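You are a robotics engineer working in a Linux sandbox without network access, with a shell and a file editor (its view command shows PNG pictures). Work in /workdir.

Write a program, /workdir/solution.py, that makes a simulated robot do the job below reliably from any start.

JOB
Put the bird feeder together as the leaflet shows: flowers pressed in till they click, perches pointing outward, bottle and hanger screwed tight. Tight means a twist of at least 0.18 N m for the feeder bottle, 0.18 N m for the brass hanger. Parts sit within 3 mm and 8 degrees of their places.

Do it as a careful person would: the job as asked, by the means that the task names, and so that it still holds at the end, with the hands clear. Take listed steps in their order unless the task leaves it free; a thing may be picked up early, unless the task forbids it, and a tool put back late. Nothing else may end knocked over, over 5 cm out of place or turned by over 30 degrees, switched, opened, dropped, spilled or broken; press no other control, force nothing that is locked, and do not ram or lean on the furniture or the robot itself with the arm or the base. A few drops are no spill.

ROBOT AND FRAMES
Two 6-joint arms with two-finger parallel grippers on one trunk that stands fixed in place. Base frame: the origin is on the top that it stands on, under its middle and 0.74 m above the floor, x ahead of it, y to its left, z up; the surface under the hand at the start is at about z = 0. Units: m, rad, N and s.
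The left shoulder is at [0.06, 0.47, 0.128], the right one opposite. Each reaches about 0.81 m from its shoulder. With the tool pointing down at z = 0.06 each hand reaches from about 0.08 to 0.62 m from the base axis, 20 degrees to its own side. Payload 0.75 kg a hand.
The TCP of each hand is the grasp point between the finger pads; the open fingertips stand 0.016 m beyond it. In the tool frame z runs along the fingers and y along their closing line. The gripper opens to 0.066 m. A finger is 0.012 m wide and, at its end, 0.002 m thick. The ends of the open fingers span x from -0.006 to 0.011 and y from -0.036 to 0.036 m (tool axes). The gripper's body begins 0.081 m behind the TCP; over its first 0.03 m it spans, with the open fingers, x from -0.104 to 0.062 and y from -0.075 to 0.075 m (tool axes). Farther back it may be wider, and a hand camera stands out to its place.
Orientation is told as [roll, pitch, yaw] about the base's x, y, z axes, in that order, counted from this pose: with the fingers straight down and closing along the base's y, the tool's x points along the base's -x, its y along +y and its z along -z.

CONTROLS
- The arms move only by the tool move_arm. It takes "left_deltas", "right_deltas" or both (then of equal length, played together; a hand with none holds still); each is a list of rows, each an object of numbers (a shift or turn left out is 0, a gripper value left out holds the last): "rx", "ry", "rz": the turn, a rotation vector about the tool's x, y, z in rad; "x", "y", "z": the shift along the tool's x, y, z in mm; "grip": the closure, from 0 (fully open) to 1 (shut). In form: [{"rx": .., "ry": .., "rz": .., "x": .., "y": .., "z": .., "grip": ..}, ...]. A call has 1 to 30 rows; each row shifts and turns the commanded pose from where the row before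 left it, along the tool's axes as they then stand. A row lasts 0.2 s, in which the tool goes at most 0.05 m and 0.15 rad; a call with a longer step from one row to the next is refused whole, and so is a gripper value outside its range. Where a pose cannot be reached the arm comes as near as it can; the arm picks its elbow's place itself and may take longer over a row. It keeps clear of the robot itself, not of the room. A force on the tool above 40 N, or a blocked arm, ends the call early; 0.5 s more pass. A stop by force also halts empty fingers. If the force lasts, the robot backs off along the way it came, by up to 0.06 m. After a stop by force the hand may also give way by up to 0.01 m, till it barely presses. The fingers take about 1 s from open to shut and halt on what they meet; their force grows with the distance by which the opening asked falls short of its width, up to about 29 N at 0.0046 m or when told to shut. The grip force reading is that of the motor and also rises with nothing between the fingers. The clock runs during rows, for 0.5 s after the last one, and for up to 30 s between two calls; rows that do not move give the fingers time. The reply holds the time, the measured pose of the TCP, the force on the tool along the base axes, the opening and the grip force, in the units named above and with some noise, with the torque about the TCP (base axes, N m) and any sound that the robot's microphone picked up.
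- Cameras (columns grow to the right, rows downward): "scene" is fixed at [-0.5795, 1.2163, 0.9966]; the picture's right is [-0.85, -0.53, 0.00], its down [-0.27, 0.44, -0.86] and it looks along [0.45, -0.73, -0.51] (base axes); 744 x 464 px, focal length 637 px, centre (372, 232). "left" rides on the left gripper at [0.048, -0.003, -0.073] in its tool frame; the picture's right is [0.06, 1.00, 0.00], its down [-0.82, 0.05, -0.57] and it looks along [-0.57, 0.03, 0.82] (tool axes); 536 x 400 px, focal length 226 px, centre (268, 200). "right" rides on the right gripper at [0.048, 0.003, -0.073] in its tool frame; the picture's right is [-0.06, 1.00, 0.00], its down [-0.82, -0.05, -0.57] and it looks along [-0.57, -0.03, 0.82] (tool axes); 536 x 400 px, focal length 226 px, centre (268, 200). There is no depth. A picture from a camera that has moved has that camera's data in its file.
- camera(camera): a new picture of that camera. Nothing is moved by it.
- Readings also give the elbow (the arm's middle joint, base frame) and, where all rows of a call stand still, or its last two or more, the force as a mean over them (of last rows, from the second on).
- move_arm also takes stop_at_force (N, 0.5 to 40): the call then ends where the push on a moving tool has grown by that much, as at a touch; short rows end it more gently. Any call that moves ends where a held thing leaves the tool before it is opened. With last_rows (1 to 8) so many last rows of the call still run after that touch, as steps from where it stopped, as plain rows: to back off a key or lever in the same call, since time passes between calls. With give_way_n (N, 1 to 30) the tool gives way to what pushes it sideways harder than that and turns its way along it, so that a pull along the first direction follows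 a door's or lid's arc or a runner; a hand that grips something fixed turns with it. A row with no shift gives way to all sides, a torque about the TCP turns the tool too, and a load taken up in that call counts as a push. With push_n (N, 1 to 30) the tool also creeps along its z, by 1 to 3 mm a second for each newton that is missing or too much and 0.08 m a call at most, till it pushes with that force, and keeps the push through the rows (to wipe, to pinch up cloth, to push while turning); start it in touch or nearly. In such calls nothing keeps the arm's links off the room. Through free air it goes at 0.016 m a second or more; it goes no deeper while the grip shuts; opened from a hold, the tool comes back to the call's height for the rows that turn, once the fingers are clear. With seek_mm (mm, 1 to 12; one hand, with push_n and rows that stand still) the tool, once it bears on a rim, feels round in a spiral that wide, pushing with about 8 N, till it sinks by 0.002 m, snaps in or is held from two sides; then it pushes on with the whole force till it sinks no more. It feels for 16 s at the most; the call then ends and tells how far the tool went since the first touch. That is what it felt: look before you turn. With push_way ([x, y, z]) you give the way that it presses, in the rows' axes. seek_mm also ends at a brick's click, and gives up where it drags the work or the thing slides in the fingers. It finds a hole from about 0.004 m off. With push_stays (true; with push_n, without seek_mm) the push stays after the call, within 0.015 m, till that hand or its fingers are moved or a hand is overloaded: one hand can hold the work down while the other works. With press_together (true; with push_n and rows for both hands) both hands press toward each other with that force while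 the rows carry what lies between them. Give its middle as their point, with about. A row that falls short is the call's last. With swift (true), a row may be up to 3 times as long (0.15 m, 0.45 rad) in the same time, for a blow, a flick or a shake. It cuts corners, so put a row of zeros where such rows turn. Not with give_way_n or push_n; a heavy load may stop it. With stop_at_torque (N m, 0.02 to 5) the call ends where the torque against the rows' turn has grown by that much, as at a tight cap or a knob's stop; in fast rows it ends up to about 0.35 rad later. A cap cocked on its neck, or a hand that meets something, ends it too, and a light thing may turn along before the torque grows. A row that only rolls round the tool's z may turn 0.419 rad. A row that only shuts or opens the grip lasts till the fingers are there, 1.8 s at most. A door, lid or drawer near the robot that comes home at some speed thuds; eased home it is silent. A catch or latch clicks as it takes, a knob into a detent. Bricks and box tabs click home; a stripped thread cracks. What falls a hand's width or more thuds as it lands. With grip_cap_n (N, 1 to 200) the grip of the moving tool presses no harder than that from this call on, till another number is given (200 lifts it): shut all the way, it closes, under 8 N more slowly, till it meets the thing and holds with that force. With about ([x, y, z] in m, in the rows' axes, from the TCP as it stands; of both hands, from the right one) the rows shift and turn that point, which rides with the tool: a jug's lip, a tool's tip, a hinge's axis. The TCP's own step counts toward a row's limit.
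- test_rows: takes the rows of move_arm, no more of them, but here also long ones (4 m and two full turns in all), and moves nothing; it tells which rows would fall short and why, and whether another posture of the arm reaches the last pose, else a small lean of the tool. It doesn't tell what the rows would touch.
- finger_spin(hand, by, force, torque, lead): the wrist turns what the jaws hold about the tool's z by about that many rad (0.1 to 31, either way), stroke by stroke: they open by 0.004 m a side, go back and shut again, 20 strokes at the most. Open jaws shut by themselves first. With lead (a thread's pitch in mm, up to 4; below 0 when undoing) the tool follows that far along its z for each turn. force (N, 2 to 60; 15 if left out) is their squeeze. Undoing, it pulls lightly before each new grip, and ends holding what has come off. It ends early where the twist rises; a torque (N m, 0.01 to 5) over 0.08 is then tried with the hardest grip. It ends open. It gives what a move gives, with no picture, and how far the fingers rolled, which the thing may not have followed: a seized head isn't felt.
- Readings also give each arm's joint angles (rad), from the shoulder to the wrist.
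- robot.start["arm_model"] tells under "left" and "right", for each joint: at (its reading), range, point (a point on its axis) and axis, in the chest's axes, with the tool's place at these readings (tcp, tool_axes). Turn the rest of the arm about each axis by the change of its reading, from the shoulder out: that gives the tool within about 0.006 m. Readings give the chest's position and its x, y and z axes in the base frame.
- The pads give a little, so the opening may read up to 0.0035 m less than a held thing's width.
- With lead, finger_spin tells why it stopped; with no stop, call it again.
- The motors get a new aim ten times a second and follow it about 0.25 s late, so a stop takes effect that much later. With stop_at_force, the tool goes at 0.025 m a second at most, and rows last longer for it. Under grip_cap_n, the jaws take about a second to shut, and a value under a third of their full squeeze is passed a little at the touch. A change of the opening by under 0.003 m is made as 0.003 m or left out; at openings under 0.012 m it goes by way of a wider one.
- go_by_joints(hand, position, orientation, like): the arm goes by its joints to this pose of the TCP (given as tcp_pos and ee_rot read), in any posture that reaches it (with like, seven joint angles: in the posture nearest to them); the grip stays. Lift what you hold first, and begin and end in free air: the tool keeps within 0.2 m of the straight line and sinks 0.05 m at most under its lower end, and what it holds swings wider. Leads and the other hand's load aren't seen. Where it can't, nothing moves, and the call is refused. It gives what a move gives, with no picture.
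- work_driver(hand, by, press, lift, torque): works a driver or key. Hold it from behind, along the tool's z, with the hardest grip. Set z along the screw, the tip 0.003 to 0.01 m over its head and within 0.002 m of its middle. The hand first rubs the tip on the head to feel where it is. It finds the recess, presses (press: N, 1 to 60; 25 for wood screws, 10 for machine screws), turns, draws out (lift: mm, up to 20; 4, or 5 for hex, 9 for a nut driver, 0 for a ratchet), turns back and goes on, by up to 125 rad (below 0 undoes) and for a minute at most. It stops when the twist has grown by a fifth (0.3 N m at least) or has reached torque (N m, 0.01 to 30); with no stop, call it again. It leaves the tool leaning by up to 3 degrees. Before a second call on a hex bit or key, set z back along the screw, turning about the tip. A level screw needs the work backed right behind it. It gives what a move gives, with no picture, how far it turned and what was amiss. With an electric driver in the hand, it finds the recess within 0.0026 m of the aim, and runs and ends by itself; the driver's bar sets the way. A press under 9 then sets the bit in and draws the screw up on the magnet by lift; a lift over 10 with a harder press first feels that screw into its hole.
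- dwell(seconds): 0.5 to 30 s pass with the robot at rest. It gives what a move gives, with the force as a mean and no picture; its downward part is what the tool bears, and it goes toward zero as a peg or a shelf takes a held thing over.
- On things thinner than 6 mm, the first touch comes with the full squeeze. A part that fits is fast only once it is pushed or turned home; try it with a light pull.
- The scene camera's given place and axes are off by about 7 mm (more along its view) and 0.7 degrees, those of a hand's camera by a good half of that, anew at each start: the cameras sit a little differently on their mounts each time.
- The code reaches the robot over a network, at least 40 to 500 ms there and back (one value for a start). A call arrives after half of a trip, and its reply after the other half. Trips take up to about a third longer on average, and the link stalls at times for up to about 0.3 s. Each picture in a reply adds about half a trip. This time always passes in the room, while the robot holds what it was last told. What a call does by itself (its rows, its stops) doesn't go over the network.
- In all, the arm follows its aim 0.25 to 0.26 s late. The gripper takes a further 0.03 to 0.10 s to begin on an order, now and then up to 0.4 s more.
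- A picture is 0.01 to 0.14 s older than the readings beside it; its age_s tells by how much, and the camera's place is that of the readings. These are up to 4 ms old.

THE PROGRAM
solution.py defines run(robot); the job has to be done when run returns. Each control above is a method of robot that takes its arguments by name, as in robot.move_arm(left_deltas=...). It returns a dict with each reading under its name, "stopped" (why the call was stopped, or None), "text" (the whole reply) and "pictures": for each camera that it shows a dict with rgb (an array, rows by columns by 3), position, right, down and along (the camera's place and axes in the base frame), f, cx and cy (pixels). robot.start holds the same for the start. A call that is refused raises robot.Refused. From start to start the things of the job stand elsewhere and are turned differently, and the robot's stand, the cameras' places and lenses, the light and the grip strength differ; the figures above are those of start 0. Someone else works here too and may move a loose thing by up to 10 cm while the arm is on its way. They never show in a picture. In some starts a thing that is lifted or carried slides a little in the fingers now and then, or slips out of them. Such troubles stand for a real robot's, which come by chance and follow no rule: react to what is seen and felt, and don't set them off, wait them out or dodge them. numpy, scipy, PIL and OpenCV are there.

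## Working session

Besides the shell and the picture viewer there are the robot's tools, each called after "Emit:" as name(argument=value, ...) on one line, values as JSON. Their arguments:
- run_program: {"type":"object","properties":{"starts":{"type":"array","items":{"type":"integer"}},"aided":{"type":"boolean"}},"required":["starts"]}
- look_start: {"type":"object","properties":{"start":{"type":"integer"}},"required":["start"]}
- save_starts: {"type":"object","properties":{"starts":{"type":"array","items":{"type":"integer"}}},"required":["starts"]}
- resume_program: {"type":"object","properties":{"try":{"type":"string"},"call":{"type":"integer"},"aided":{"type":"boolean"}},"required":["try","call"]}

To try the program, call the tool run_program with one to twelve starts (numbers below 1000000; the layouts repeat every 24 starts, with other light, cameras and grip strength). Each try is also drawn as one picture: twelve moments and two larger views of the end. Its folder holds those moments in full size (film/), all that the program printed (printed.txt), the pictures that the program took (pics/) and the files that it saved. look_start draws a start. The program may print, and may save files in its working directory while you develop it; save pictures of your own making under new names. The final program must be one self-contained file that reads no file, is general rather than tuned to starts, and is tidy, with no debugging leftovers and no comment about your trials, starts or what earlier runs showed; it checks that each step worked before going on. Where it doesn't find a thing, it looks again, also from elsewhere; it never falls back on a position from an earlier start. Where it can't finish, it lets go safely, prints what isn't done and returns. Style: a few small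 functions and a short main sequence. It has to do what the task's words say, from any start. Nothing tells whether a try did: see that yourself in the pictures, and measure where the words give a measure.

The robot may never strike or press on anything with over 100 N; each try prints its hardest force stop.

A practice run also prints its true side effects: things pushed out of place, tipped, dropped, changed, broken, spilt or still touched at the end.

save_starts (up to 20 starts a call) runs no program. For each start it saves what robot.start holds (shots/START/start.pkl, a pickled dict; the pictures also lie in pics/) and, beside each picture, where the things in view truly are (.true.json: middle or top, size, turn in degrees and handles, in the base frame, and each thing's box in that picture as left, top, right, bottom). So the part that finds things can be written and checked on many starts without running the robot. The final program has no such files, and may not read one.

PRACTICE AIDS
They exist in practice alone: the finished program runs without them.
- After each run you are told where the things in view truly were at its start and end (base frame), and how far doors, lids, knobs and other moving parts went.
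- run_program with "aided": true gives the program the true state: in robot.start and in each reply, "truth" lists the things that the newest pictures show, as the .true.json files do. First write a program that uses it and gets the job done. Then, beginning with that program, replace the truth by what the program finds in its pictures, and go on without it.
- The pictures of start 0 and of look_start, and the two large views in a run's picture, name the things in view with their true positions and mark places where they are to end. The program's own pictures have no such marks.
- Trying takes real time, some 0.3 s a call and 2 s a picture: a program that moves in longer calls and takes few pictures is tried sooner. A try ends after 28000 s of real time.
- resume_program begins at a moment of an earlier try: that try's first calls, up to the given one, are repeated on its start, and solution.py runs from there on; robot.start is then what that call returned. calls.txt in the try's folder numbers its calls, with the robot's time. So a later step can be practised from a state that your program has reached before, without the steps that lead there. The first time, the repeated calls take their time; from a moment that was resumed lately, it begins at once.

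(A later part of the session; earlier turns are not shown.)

```bash
cd /workdir; cat src/h_handle.py src/i_fit.py src/j_job.py
```

```text
# ---------------------------------------------------------------- picking and placing

SLID = (0.7 * MM, 1.5 * MM, 3 * MM, 0.5 * DEG, 0.5 * DEG, 3 * DEG)
SWUNG = (3 * MM, 1.5 * MM, 3 * MM, 2 * DEG, 10 * DEG, 3 * DEG)


class Held:
    """A part in a hand, with its pose in the tool's axes and the opening at which it is held."""

    def __init__(self, part, T, width):
        self.part, self.T, self.width = part, T, width
        self.origin, self.seen = part.T, True


def pick(world, arm, part, grasp):
    """Grip a part on the table, after a last look at it."""
    arm.grip(grasp.opening)
    travel(world, arm, part.T @ grasp.T @ BACKED_OFF)
    planned, picture = part.place, arm.picture()
    fit = Fit(picture, part.kind, part.T, ON_TABLE, 18)
    if not merit(fit, part.kind) or norm(apply(fit.T, part.kind.centre) - planned) > 0.012:
        world.renew(picture, part)
        raise Setback(f"the {part.kind.name} is not where it was")
    part.T = fit.T
    goal = part.T @ grasp.T
    if arm.glide(goal @ pose(-0.016 * Z), 0.008):
        arm.settle(goal @ pose(-0.016 * Z), 1.5 * MM, 2 * MM, 3)
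    if arm.aim_known and arm.glide(goal, 0.005):
        arm.settle(goal, 2 * MM, 1.2 * MM, 2)
    in_hand = inv(arm.tool) @ part.T
    in_hand[1, 3] -= (in_hand @ grasp.T)[1, 3]
    if arm.aim_known and arm.miss(goal) < 0.007:
        arm.grip(0, part.kind.squeeze)
    say('pick', part.kind.name, arm.name, 'miss', (inv(goal) @ arm.tool)[:3, 3] * 1000, 'q', round(fit.quality, 2), 'open', arm.opening, arm.reply[arm.name + '_grasp_force'])
    if not -0.004 < arm.opening - grasp.width < 0.003:
        release(arm, grasp.opening)
        raise Setback(f"the {part.kind.name} was not gripped as meant")
    arm.held = Held(part, in_hand, arm.opening)
    arm.glide(raised(arm.tool, 0.015), 0.005)


def release(arm, opening=None):
    """Open the fingers and draw them back."""
    arm.held = None
    arm.grip(opening or min(arm.opening + 2 * GAP, WIDEST))
    arm.glide(arm.tool @ BACKED_OFF)


def see_held(arm):
    """A picture, from which the held part's pose in the fingers is renewed."""
    held, picture = arm.held, arm.picture()
    kind = held.part.kind
    slid, swung = (Fit(picture, kind, picture.tool @ held.T, spread, 18, picture.tool @ pose(PAD))
                   for spread in (SLID, SWUNG))
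    fit = swung if swung.support > 1.13 * slid.support else slid
    change = inv(pose(PAD)) @ inv(picture.tool) @ fit.T @ inv(held.T) @ pose(PAD)
    say('held', kind.name, change[:3, 3] * 1000, rotvec(change) / DEG, 'q', round(fit.quality, 2), round(slid.support), round(swung.support), 'open', arm.opening)
    held.seen = fit.quality > 0.27
    if held.seen:
        held.T = inv(picture.tool) @ fit.T
    held.part.T = picture.tool @ held.T
    return picture


def put_down(world, arm, T):
    """Stand the held part on the table at a pose."""
    part = arm.held.part
    travel(world, arm, raised(T, 0.02) @ inv(arm.held.T))
    see_held(arm)
    arm.glide(raised(T, 0.008) @ inv(arm.held.T), 0.006)
    arm.glide(raised(T, -0.002) @ inv(arm.held.T), 0.003)
    say('put', (inv(T) @ arm.tool @ arm.held.T)[:3, 3] * 1000, arm.reply[arm.name + '_ft_force'])
    part.T = T
    release(arm)


def drag(world, part):
    """Draw a part that cannot be gripped toward open ground, under the closed fingertips."""
    ways = turned(Z, around(16))[:, :3, 0]
    room = world.relief(0, part).room(part.place + np.multiply.outer((0.02, 0.04, 0.06), ways))
    spot = np.r_[part.place[:2], world.relief(2).under(part.place)]
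    touch = Part(SPOT, None)
    costs = (effort(world, touch, pose([spot])) + effort(world, touch, pose(spot + 0.06 * ways))
             - 60 * np.minimum(room, 0.05).sum(0)[:, None, None, None])
    if costs.min() < np.inf:
        i, s, j, k = np.unravel_index(costs.argmin(), costs.shape)
        arm = world.arms[j]
        arm.grip(0)
        travel(world, arm, pose(spot + 0.012 * Z) @ SPOT.spins[s] @ SPOT.grasps[k].T)
        arm.sink(spot[2] + 0.01)
        path = arm.inverse(pose(np.linspace(0, 0.06, 9)[1:, None] * ways[i] - 0.003 * Z) @ arm.tool)[0]
        arm.play(arm.aims(path))
        arm.glide(raised(arm.tool, 0.03))
        say('dragged', part.kind.name, spot * 1000, ways[i], arm.name)


def take(world, part, goals, fitting):
    """Pick a part up for its next move toward some goals; gives what plan() does, less the grasp."""
    try:
        arm, grasp, T, goal = plan(world, part, goals, fitting)
    except Blocked:
        if part is not world.dish:
            drag(world, part)
        raise
    say('plan', part.kind.name, part.place * 1000, round(tilt(part.T) / DEG), arm.name, 'tilts', round(180 - tilt(part.T @ grasp.T) / DEG), round(180 - tilt(T @ grasp.T) / DEG), goal, T[:3, 3] * 1000)
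    pick(world, arm, part, grasp)
    return arm, T, goal


def watch_dish(world, picture):
    """Renew the dish's pose from a picture that must show it."""
    fit = world.see_dish(picture)
    if not fit:
        raise Setback("the dish is not where it was")
    say('dish', (inv(world.dish.T) @ fit.T)[:3, 3] * 1000, rotvec(inv(world.dish.T) @ fit.T) / DEG, round(fit.quality, 2), round(fit.support))
    world.dish.T = fit.T


def line_up(world, arm, seat, height, aside=0.0):
    """Hold the part at a height over its seat, after a look from a little higher and aside."""
    def goal():
        return world.dish.T @ raised(seat, height) @ inv(arm.held.T)

    for _ in range(3):
        toward_camera = goal()[:3, 0] * (1, 1, 0)
        travel(world, arm, pose(0.006 * Z - aside * toward_camera / norm(toward_camera)) @ goal())
        watch_dish(world, see_held(arm))
        if not arm.held.seen:
            break
        if arm.miss(goal()) < 0.015 + aside:
            arm.glide(goal(), 0.004 + aside / 8)
            arm.settle(goal(), 0.7 * MM)
            say('lined', (inv(goal() @ arm.held.T) @ arm.tool @ arm.held.T)[:3, 3] * 1000)
            return
    raise Setback(f"the {arm.held.part.kind.name} could not be lined up")


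# ---------------------------------------------------------------- putting parts on the dish

NEAR_BY = pose(MM * np.array([(0, 0, 0), (0, 0, 0), (1.2, 0, 0), (-0.6, 1, 0), (-0.6, -1, 0)]))
PITCH = {BOTTLE: 3 * MM, HANGER: 1.25 * MM}
STARTED = {BOTTLE: 7 * MM, HANGER: 4 * MM}      # how far from its seat it is after its first turn
CLUTCH = {BOTTLE: 20, HANGER: 200}              # a squeeze that slips before the thread strips
STROKE = 2.8            # the wrist rolls between plus and minus this angle
TIGHT = 0.32            # the twist to reach: 0.18 N m, the wrist's own friction and a margin
SEATED = (1.5 * MM, 1.5 * MM, 4 * MM, 2 * DEG, 2 * DEG, 4 * DEG)


def lower(world, arm, seat):
    """Let the held part sink till it is on its seat or held up; gives its height over the seat."""
    height = arm.sink((arm.tool @ arm.held.T - world.dish.T @ seat)[2, 3])
    say('lower', (inv(world.dish.T @ seat) @ arm.tool @ arm.held.T)[:3, 3] * 1000, arm.reply[arm.name + '_ft_force'])
    return height


def height_over(world, arm, seat):
    """How far a picture shows the held part to be above its seat."""
    watch_dish(world, see_held(arm))
    off = inv(world.dish.T @ seat) @ arm.held.part.T
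    say('over', off[:3, 3] * 1000, rotvec(off) / DEG)
    if not arm.held.seen:
        raise Setback(f"the {arm.held.part.kind.name} has turned in the fingers")
    return off[2, 3]


def press_in(world, arm, seat):
    """Press the held flower into its port till it clicks."""
    for near in NEAR_BY:
        line_up(world, arm, seat @ near, 0.014)
        arm.heard = ""
        if lower(world, arm, seat) < 0.008:
            for force in (16, 24, 30):
                if "snap" not in arm.heard:
                    arm.bear(force)
                    say('bear', force, (inv(world.dish.T @ seat) @ arm.tool @ arm.held.T)[:3, 3] * 1000, arm.reply[arm.name + '_ft_force'])
            arm.bear(0)
            if "snap" in arm.heard or height_over(world, arm, seat) < 0.002:
                return
        arm.glide(raised(arm.tool, 0.012))
    raise Setback("the flower does not click in")


def set_in(world, arm, seat, rim, enough, aside=0.0):
    """Set the held part into or over its mate, whose rim it meets at a height above its seat."""
    for near in NEAR_BY:
        line_up(world, arm, seat @ near, rim + 0.005, aside)
        if lower(world, arm, seat) < rim - 0.005:
            arm.bear(0)
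            if height_over(world, arm, seat) < enough:
                return
        arm.glide(raised(world.dish.T @ seat, rim + 0.008) @ inv(arm.held.T), 0.006)
    raise Setback(f"the {arm.held.part.kind.name} does not go down to its seat")


def start_thread(world, arm, seat, aside=0.0):
    """Set the held part on its thread and give it a first turn about its own axis."""
    kind = arm.held.part.kind
    seat = raised(seat, -STARTED[kind])
    seat = seat @ turned(Z, arm.inverse(world.dish.T @ seat @ inv(arm.held.T))[0][5] + STROKE)
    for near in NEAR_BY:
        line_up(world, arm, seat @ near, 0.015, aside)
        if tilt(arm.tool) < 172 * DEG:
            break
        lower(world, arm, seat)
        arm.bear(8)
        part, start, before = arm.tool @ arm.held.T, arm.aim, arm.tool[2, 3]
        st(arm, 'borne')
        turns = turned(Z, -np.linspace(0, STROKE - arm.aim[5], 41)[1:])
        aims = start + arm.inverse(part @ turns @ inv(arm.held.T))[0] - arm.q
        arm.play(aims)
        st(arm, 'first turn')
        sunk, twist = before - arm.tool[2, 3], arm.twist
        if twist < 0.2 and (height_over(world, arm, seat) < 0.008 or sunk > 0.6 * PITCH[kind]):
            arm.bear(0)
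            return
        arm.play([*aims[::-1], start])
        arm.glide(raised(arm.tool, 0.012), 0.003)
    raise Setback(f"the thread of the {kind.name} does not take")


def over_axis(world, arm, height):
    """The upright tool pose at a height on the feeder's axis, with the wrist rolled as it is."""
    q = arm.inverse(world.dish.T @ pose(height * Z) @ DOWN)[0]
    return arm.forward(np.r_[q[:5], np.clip(arm.q[5], -STROKE, STROKE)])


def regrip(world, arm, kind, height):
    """Centre the open hand on the feeder's axis, roll the wrist back and grip."""
    watch_dish(world, arm.picture())
    goal = over_axis(world, arm, height)
    if arm.miss(goal) > 0.012:
        arm.settle(raised(goal, (arm.tool - goal)[2, 3]), tries=3)
    arm.glide(goal, 0.008)
    arm.settle(goal, tries=3)
    say('regrip miss', (inv(goal) @ arm.tool)[:3, 3] * 1000)
    arm.roll(-STROKE)
    arm.grip(0, CLUTCH[kind])
    st(arm, 'regripped')
    if not arm.aim_known or abs(arm.opening - kind.grasps[0].width) > 0.005:
        raise Setback(f"the {kind.name} was not gripped as meant")


def stroke(arm):
    """Turn the gripped part forward while bearing down on it; False once it resists."""
    arm.bear(10)
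    for angle in np.linspace(arm.aim[5], STROKE - 0.3, 6)[1:]:
        arm.roll(angle)
        st(arm, 'stroke')
        if arm.twist > 0.17:
            return False
    return True


def tighten(arm):
    """Turn on by small steps, pressing the dish to the table; True once the twist is reached."""
    for step in range(6):
        if arm.twist > TIGHT:
            break
        if step == 2:
            arm.bear(14)
        arm.roll(min(arm.aim[5] + (TIGHT + 0.08 - arm.twist) * (0.07 + 0.03 * step), 2.9))
        st(arm, 'tighten')
    return arm.twist > TIGHT


def screw_tight(world, kind, seat):
    """Screw the last part down to its seat, stroke by stroke, and tighten it."""
    def height():
        return (world.fitted[-1][1] @ grasp.T)[2, 3]

    grasp = kind.grasps[0]
    arm = min(world.arms, key=lambda arm: norm(world.dish.place - arm.base[:3, 3])
              + 0.05 * arm.miss(over_axis(world, arm, height())))
    arm.grip(grasp.opening)
    travel(world, arm, over_axis(world, arm, height() + 0.04))
    try:
        for _ in range(12):
            regrip(world, arm, kind, height())
            free = stroke(arm)
            left = (world.fitted[-1][1] - seat)[2, 3] - 0.85 * PITCH[kind]
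            world.fitted[-1] = kind, raised(seat, max(left, 0) * free)
            tight = not free and tighten(arm)
            arm.bear(0)
            if tight:
                return
            arm.grip(grasp.opening)
    finally:
        release(arm, grasp.opening)
    raise Trouble(f"the {kind.name} does not get tight")


def in_place(world, picture, kind, seat):
    """Whether a picture shows a fitted part on its seat; None if it does not tell."""
    dish = world.see_dish(picture)
    if not dish:
        return None
    world.dish.T, T = dish.T, dish.T @ seat
    picture = picture.without([part.body for part in world.feeder()
                               if kind is PERCH and part.kind in (BOTTLE, MOAT)])
    fit = Fit(picture, kind, T, SEATED, 8, T)
    colour = colour_within(picture, kind, T)
    say('in place', kind.name, (inv(T) @ fit.T)[:3, 3] * 1000, rotvec(inv(T) @ fit.T) / DEG, round(fit.quality, 2), round(fit.support), 'colour', len(colour) and colour.mean().round(2), 'dish', round(dish.quality, 2))
    if fit.quality > 0.35 and fit.support > 15:
        return bool(norm((fit.T - T)[:3, 3]) < 4 * MM)
    return False if len(colour) > 50 and colour.mean() < 0.25 else None


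def review(world, picture, fitted):
    """Count some fitted parts as loose again if pictures from several sides speak against them."""
    for entry in fitted:
        kind, seat = entry
        verdicts = [in_place(world, picture, kind, seat)]
        for nth in range(3):
            if not any(verdicts):
                view = look_at(world, apply(world.dish.T @ seat, kind.centre), 0.2, nth)
                verdicts.append(in_place(world, view, kind, seat))
        if not any(verdicts) and verdicts.count(False) >= 2:
            world.fitted = [other for other in world.fitted if other is not entry]
            world.loose.append(Part(kind, world.dish.T @ seat))
            raise Setback(f"a {kind.name} did not stay in its place")


def check_perches(world):
    """The perches only rest in their sockets, so they are looked at again after other work."""
    review(world, find_dish(world), [entry for entry in world.fitted if entry[0] is PERCH])


# ---------------------------------------------------------------- the job

SEATS = {       # in the leaflet's order; threaded parts as they sit after their first turn
    FLOWER: raised(PORTS, 26.5 * MM),
    PERCH: raised(SOCKETS, 10.7 * MM),
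    SEAL: pose([25 * MM * Z]),
    BOTTLE: pose([(32.5 * MM + STARTED[BOTTLE]) * Z]),
    MOAT: pose([158.8 * MM * Z]),
    HANGER: pose((180 * MM + STARTED[HANGER]) * Z, np.outer(around(12), Z)),
}
FASTEN = {
    FLOWER: press_in,
    PERCH: functools.partial(set_in, rim=0.014, enough=0.004),
    SEAL: functools.partial(set_in, rim=0.019, enough=0.01),
    BOTTLE: start_thread,
    MOAT: functools.partial(set_in, rim=0.031, enough=0.008, aside=0.042),
    HANGER: functools.partial(start_thread, aside=0.03),
}


def move(world, part, goals):
    """Move a part on the table toward one of some poses."""
    arm, T, _ = take(world, part, goals, False)
    put_down(world, arm, T)


def put_aside(world, part):
    if part := inspect(world, part):
        move(world, part, put_downs(world, part, [part.T]))


def position_dish(world):
    """Bring the dish to where both arms can work on it, clearing that place first."""
    for _ in range(10):
        world.site, in_the_way = choose_site(world)
        say('site', world.site * 1000, [p.kind.name for p in in_the_way])
        if in_the_way:
            put_aside(world, in_the_way[0])
            continue
        world.update([find_dish(world)])
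        if norm((world.dish.place - world.site)[:2]) < 0.01:
            return
        move(world, world.dish, pose(world.site) @ turned(Z, around(12)))
    raise Setback("the dish could not be brought within reach")


def fetch(world, kind):
    """Take a part of a kind in a grip that serves to fit it; gives the arm and the seat."""
    taken = [T[:3, 3] for fitted, T in world.fitted if fitted is kind]
    seats = np.array([T for T in SEATS[kind] if all(norm(T[:3, 3] - place) > 0.01 for place in taken)])
    for _ in range(6):
        part = find(world, kind)
        arm, T, goal = take(world, part, world.dish.T @ seats, True)
        if goal is not None:
            return arm, inv(world.dish.T) @ T
        put_down(world, arm, T)
    raise Setback(f"the {kind.name} could not be got into the right grip")


def mount(world, kind):
    """Add one part of a kind to the feeder."""
    place = world.dish.place
    astray = norm((place - world.site)[:2]) > 0.025 or reaches(world, place).min() > 0.502
    if astray and world.lacks(BOTTLE):
        position_dish(world)
    arm, seat = fetch(world, kind)
    FASTEN[kind](world, arm, seat)
    part = arm.held.part
    if kind is HANGER:
        seat = seat @ turned(Z, np.arctan2(*(inv(world.dish.T @ seat) @ part.T)[1::-1, 0]))
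    release(arm)
    world.loose.remove(part)
    world.fitted.append((kind, seat))
    review(world, arm.picture(), world.fitted[-1:])


def free_hands(world):
    """Put what is held back where it was taken from."""
    for arm in world.arms:
        if arm.held:
            put_down(world, arm, arm.held.origin)


def recover(world):
    """Free the hands, and find the dish and any part that has got lost."""
    free_hands(world)
    picture = find_dish(world)
    world.loose = [part for part in world.loose if part.support]
    world.update([picture])
    if len(world.loose) < sum(map(world.lacks, LOOSE)):
        world.update(sweep(world))


def persist(world, step, *args):
    """Do a step, with some more tries after setbacks."""
    for world.setbacks in range(8):
        try:
            if world.setbacks and step is not survey:
                recover(world)
            return step(world, *args)
        except Setback as setback:
            print("Setback:", setback)
            say('SETBACK', setback)
    raise Trouble("there were too many setbacks")


def assemble(world):
    """Add the parts in the leaflet's order, going back for any that has come off."""
    for _ in range(20):
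        kind = next(filter(world.lacks, SEATS), None)
        if not kind:
            return
        checkpoint(kind.name + str(kind.count - world.lacks(kind)), world)
        persist(world, mount, kind)
        if kind in PITCH:
            world.slack = kind
            persist(world, screw_tight, kind, raised(world.fitted[-1][1], -STARTED[kind]))
            world.slack = None
        if kind in (PERCH, BOTTLE, HANGER) and not world.lacks(kind):
            persist(world, check_perches)
    raise Trouble("parts keep coming off")


def withdraw(world):
    """Let go safely and take both hands clear."""
    for _ in range(3):
        try:
            free_hands(world)
            for arm in sorted(world.arms, key=lambda arm: arm.miss(arm.home), reverse=True):
                go(world, arm, arm.home)
            return
        except (Trouble, world.robot.Refused) as trouble:
            print("While withdrawing:", trouble)


def run(robot):
    world = World(robot)
    try:
        for arm in world.arms:
            arm.jump(arm.inverse(arm.home)[0])
        persist(world, survey)
        persist(world, position_dish)
        assemble(world)
        print("The feeder is put together.")
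    except (Trouble, robot.Refused) as trouble:
        undone = [f"{world.lacks(kind)} x {kind.name} not fitted" for kind in SEATS if world.lacks(kind)]
        undone += [f"{world.slack.name} not tight"] if world.slack else []
        print(f"Stopped, as {trouble}: {', '.join(undone) or 'the last check is not done'}.")
        say('TROUBLE', trouble)
    withdraw(world)
```

```bash
cd /workdir; cat dev/wrap.py; echo ------; cat dev/pr.py; echo ------; cat mk.sh dev/ed.py dev/drift.py dev/sinks.py dev/cap.py; ls runs | tail -30; cat dev/resume.txt; cp -r src src_v3; nproc
```

```text
# ================= development wrapper =================
import pickle as _pk, time as _time, traceback as _tb
np.set_printoptions(precision=2, suppress=True, linewidth=250)
_OUT = open('out.txt', 'w'); _LOG = []
def say(*a): print('#%d' % (len(_LOG) + _BASE[0]), *a, file=_OUT, flush=True)
class _Rec:
    def __init__(s, r): s._r = r; s.start = r.start; s.Refused = r.Refused; s.t = r.start['t']
    def __getattr__(s, n):
        f = getattr(s._r, n)
        def g(**k):
            try: d = f(**k)
            except s.Refused as e:
                _LOG.append((n, k, 'refused: %s' % e)); say('REFUSED', n, e); raise
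            _LOG.append((n, k, d)); s.t = d.get('t', s.t)
            for l in d.get('text', '').split('\n'):
                if n != 'camera' and not l.startswith(('t:', 'left_', 'right_', 'chest', 'left joints', 'right joints', 'stops so far', 'stopped')): say('   TEXT', n, l)
            if d.get('stopped'): say('STOP', n, d['stopped'])
            return d
        return g
def _dump(robot):
    def pack(d):
        if not isinstance(d, dict) or not d.get('pictures'): return d
        return {**d, 'pictures': {k: {**p, 'rgb': cv2.imencode('.png', np.ascontiguousarray(p['rgb']))[1]} for k, p in d['pictures'].items()}}
    _pk.dump((pack(robot.start), [(n, k, pack(d)) for n, k, d in _LOG]), open('rec.pkl', 'wb')); _pk.dump((_BASE[0], _FITS), open('fits.pkl', 'wb'))
class _Pick(_pk.Pickler):
    def persistent_id(s, o):
        if isinstance(o, _Rec): return ('robot',)
        if isinstance(o, Kind): return ('g', o.name.upper())
        if isinstance(o, type) and globals().get(o.__name__) is o: return ('g', o.__name__)
def checkpoint(name, *state):
    _Pick(open('ck_%s.pkl' % name, 'wb')).dump((len(_LOG) + _BASE[0], state)); say('CHECKPOINT', name, len(_LOG) + _BASE[0])
_BASE = [0]
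def restore(robot, path):
    u = _pk.Unpickler(open('/workdir/runs/' + path, 'rb')); u.persistent_load = lambda p: robot if p[0] == 'robot' else globals()[p[1]]
    _BASE[0], state = u.load(); return state
_FITS = []
_pi, _fi = Picture.__init__, Fit.__init__
def _pinit(s, *a): _pi(s, *a); s.number = len(_LOG) + _BASE[0]
def _finit(s, picture, kind, *a, **k):
    _fi(s, picture, kind, *a, **k)
    if s.quality > .3: _FITS.append((picture.number, kind.name, np.float32(picture.view @ s.T), s.quality, s.support))
Picture.__init__, Fit.__init__ = _pinit, _finit
_run = globals().get('run')
def run(robot):
    r = _Rec(robot); t0 = _time.process_time()
    try: globals().get('probe', _run)(r)
    except Exception: say(_tb.format_exc()); print(_tb.format_exc()[-600:])
    finally:
        _dump(robot); print('calls', len(_LOG), 'pics', sum(c[0] == 'camera' for c in _LOG), 't', r.t, 'cpu', round(_time.process_time() - t0), 'MB', __import__('resource').getrusage(0).ru_maxrss // 1000)
def side_view(w, arm, point, dist=0.10, lean=58):
    from scipy.spatial import cKDTree
    o = w.arms[arm is w.arms[0]]; e, wr, t = (o.base @ T for T in chain(o.q))
    tree = cKDTree(np.vstack([apply(t, hand_points(66)), np.linspace(e[:3,3], wr[:3,3], 20)])); d = point - arm.base[:3, 3]; c = []; rel = w.relief(10)
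    for off in np.arange(-1.2, 1.21, .15):
        for dd in (dist, dist + .03, dist + .06):
            T = pose(point, (np.arctan2(d[1], d[0]) + off) * Z) @ turned(Y, -lean * DEG) @ DOWN @ pose(-dd * Z); far = T @ pose(-.1 * Z)
            gap = min(tree.query(apply(U, hand_points(66)))[0].min() for U in (T, far))
            if min(arm.inverse(T)[1], arm.inverse(far)[1]) > .05 and gap > .03 and rel.arm_clearance(arm, arm.inverse(T)[0], hand_points(66)) > .01: c.append((dd - min(gap, .06) * .5, T, far))
    _, T, far = min(c, key=lambda x: x[0]); arm.grip(WIDEST); go(w, arm, far); arm.glide(T); return arm.picture()
def st(arm, tag):
    say(tag, arm.tool[:3, 3] * 1000, 'q5', round(arm.reading[5], 3), 'F', arm.reply[arm.name + '_ft_force'], 'twist', round(arm.twist, 3), 'open', arm.opening, arm.reply[arm.name + '_grasp_force'], 'brace', arm.reply[arm.other.name + '_ft_force'])
------
RESUME = open('/workdir/dev/resume.txt').read().strip()
def probe(robot):
    if robot.start['t'] < 1: return _run(robot)
    world, = restore(robot, RESUME)
    for arm in world.arms: arm.robot = robot
    try:
        assemble(world)
        print("The feeder is put together.")
    except (Trouble, robot.Refused) as trouble:
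        say('TROUBLE', trouble)
    withdraw(world)
------
#!/bin/bash
# mk.sh [probe...]: solution.py = sources + development wrapper
cd /workdir; cat src/*.py dev/wrap.py "$@" > solution.py; python -m py_compile solution.py
def sub(f,a,b):
    f='/workdir/src/'+f; s=open(f).read(); assert s.count(a)==1,(f,a,s.count(a)); open(f,'w').write(s.replace(a,b))
from lagchk import *
def drift(run,hand):
    s=series(run,hand); st=unpack(pickle.load(open(glob.glob(f'/workdir/runs/{run}*')[0]+'/rec.pkl','rb'))[0]); a=Arm(types.SimpleNamespace(start=st),hand)
    out=[]; prev=None
    for n,rows,aim,q,F,t,p in s:
        if prev is not None and 5<rows<30 and abs(F[2])<8:
            A=a.forward(aim+lag(q,0*q)); B=a.forward(q); out.append((n,*((B-A)[:3,3]*1000),*(rotvec(B@inv(A))*1000)))
        prev=q
    return np.array(out)
if __name__=='__main__':
  for run in sys.argv[1:]:
    for hand in ('left','right'):
        D=drift(run,hand); print(run,hand)
        for c in np.array_split(D,max(len(D)//10,1)): print('  ',int(c[0,0]),int(c[-1,0]),np.median(c[:,1:],0).round(1))
from lagchk import *
import re
run=os.path.basename(glob.glob(f'/workdir/runs/{sys.argv[1]}*')[0]); want=sys.argv[2]
S_={h:series(run,h) for h in('left','right')}
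kind=hand=None
for l in open(f'/workdir/runs/{run}/out.txt'):
    w=l.split()
    if w[1]=='pick': kind,hand=w[2],w[3]
    if w[1]=='lined': a=int(w[0][1:]); la=l.split('lined')[1].strip()
    if w[1]=='lower' and kind==want:
        b=int(w[0][1:]); rows=[r for r in S_[hand] if a<=r[0]<=b]; end=np.array(re.findall(r'-?\d+\.\d*',l.split('lower')[1])[:3],float)
        print(a,hand,'lined',la,'end',end)
        print('     z',' '.join('%5.1f'%((r[6]-rows[-1][6])[2]*1000+end[2]) for r in rows))
        print('     F',' '.join('%5.1f'%r[4][2] for r in rows))
        print('     d',' '.join('%5.1f'%(norm((r[6]-rows[0][6])[:2])*1000) for r in rows))
from lagchk import *
import re
num=lambda s:np.array(re.findall(r'-?\d+\.\d*',s),float)
want,rim=sys.argv[1],float(sys.argv[2])
for r in sys.argv[3:]:
    run=os.path.basename(glob.glob(f'/workdir/runs/{r}*')[0]); S_={h:series(run,h) for h in('left','right')}
    st,L=pickle.load(open(f'/workdir/runs/{run}/rec.pkl','rb')); kind=None
    for l in open(f'/workdir/runs/{run}/out.txt'):
        w=l.split()
        if len(w)<2: continue
        if w[1]=='plan': goal=num(l[l.rindex('['):])[:2]; tl=l.split('tilts')[1].split()[:2]
        if w[1]=='pick': kind,hand=w[2],w[3]
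        if w[1]=='lined': a=int(w[0][1:]); la=num(l.split('lined')[1])
        if w[1]=='lower' and kind==want:
            b=int(w[0][1:]); rows=[r for r in S_[hand] if a<=r[0]<=b]; end=num(l.split('lower')[1])[:3]
            c=[t['centre'] for n,k,d in L[:a] if n=='camera' for t in d['truth'] if 'dish' in t['name']][-1]
            u=goal-np.array(c[:2])*1000; u/=norm(u); M=np.array([u,[-u[1],u[0]]])
            P=np.array([np.r_[M@(r[6]-rows[-1][6])[:2]*1000,(r[6]-rows[-1][6])[2]*1000]+end for r in rows])
            i=np.argmax(P[:,2]<rim+.6)
            print(run[-7:],a,hand,tl,'start',P[0].round(1),'contact',P[i].round(1),'end',end.round(1),'OK' if end[2]<4 else '')
008_start20
008_start22
008_start3
008_start4
008_start5
008_start8
008_start9
009_start1
010_start1
010_start10
011_start0
012_start0
013_start0
014_start0
015_start0
016_start2
016_start6
017_start6
018_start1
018_start2
018_start4
019_start2
020_start28
020_start31
020_start34
021_start0
022_start2
023_start38
023_start40
023_start41
018_start2/ck_bottle0.pkl
2
```

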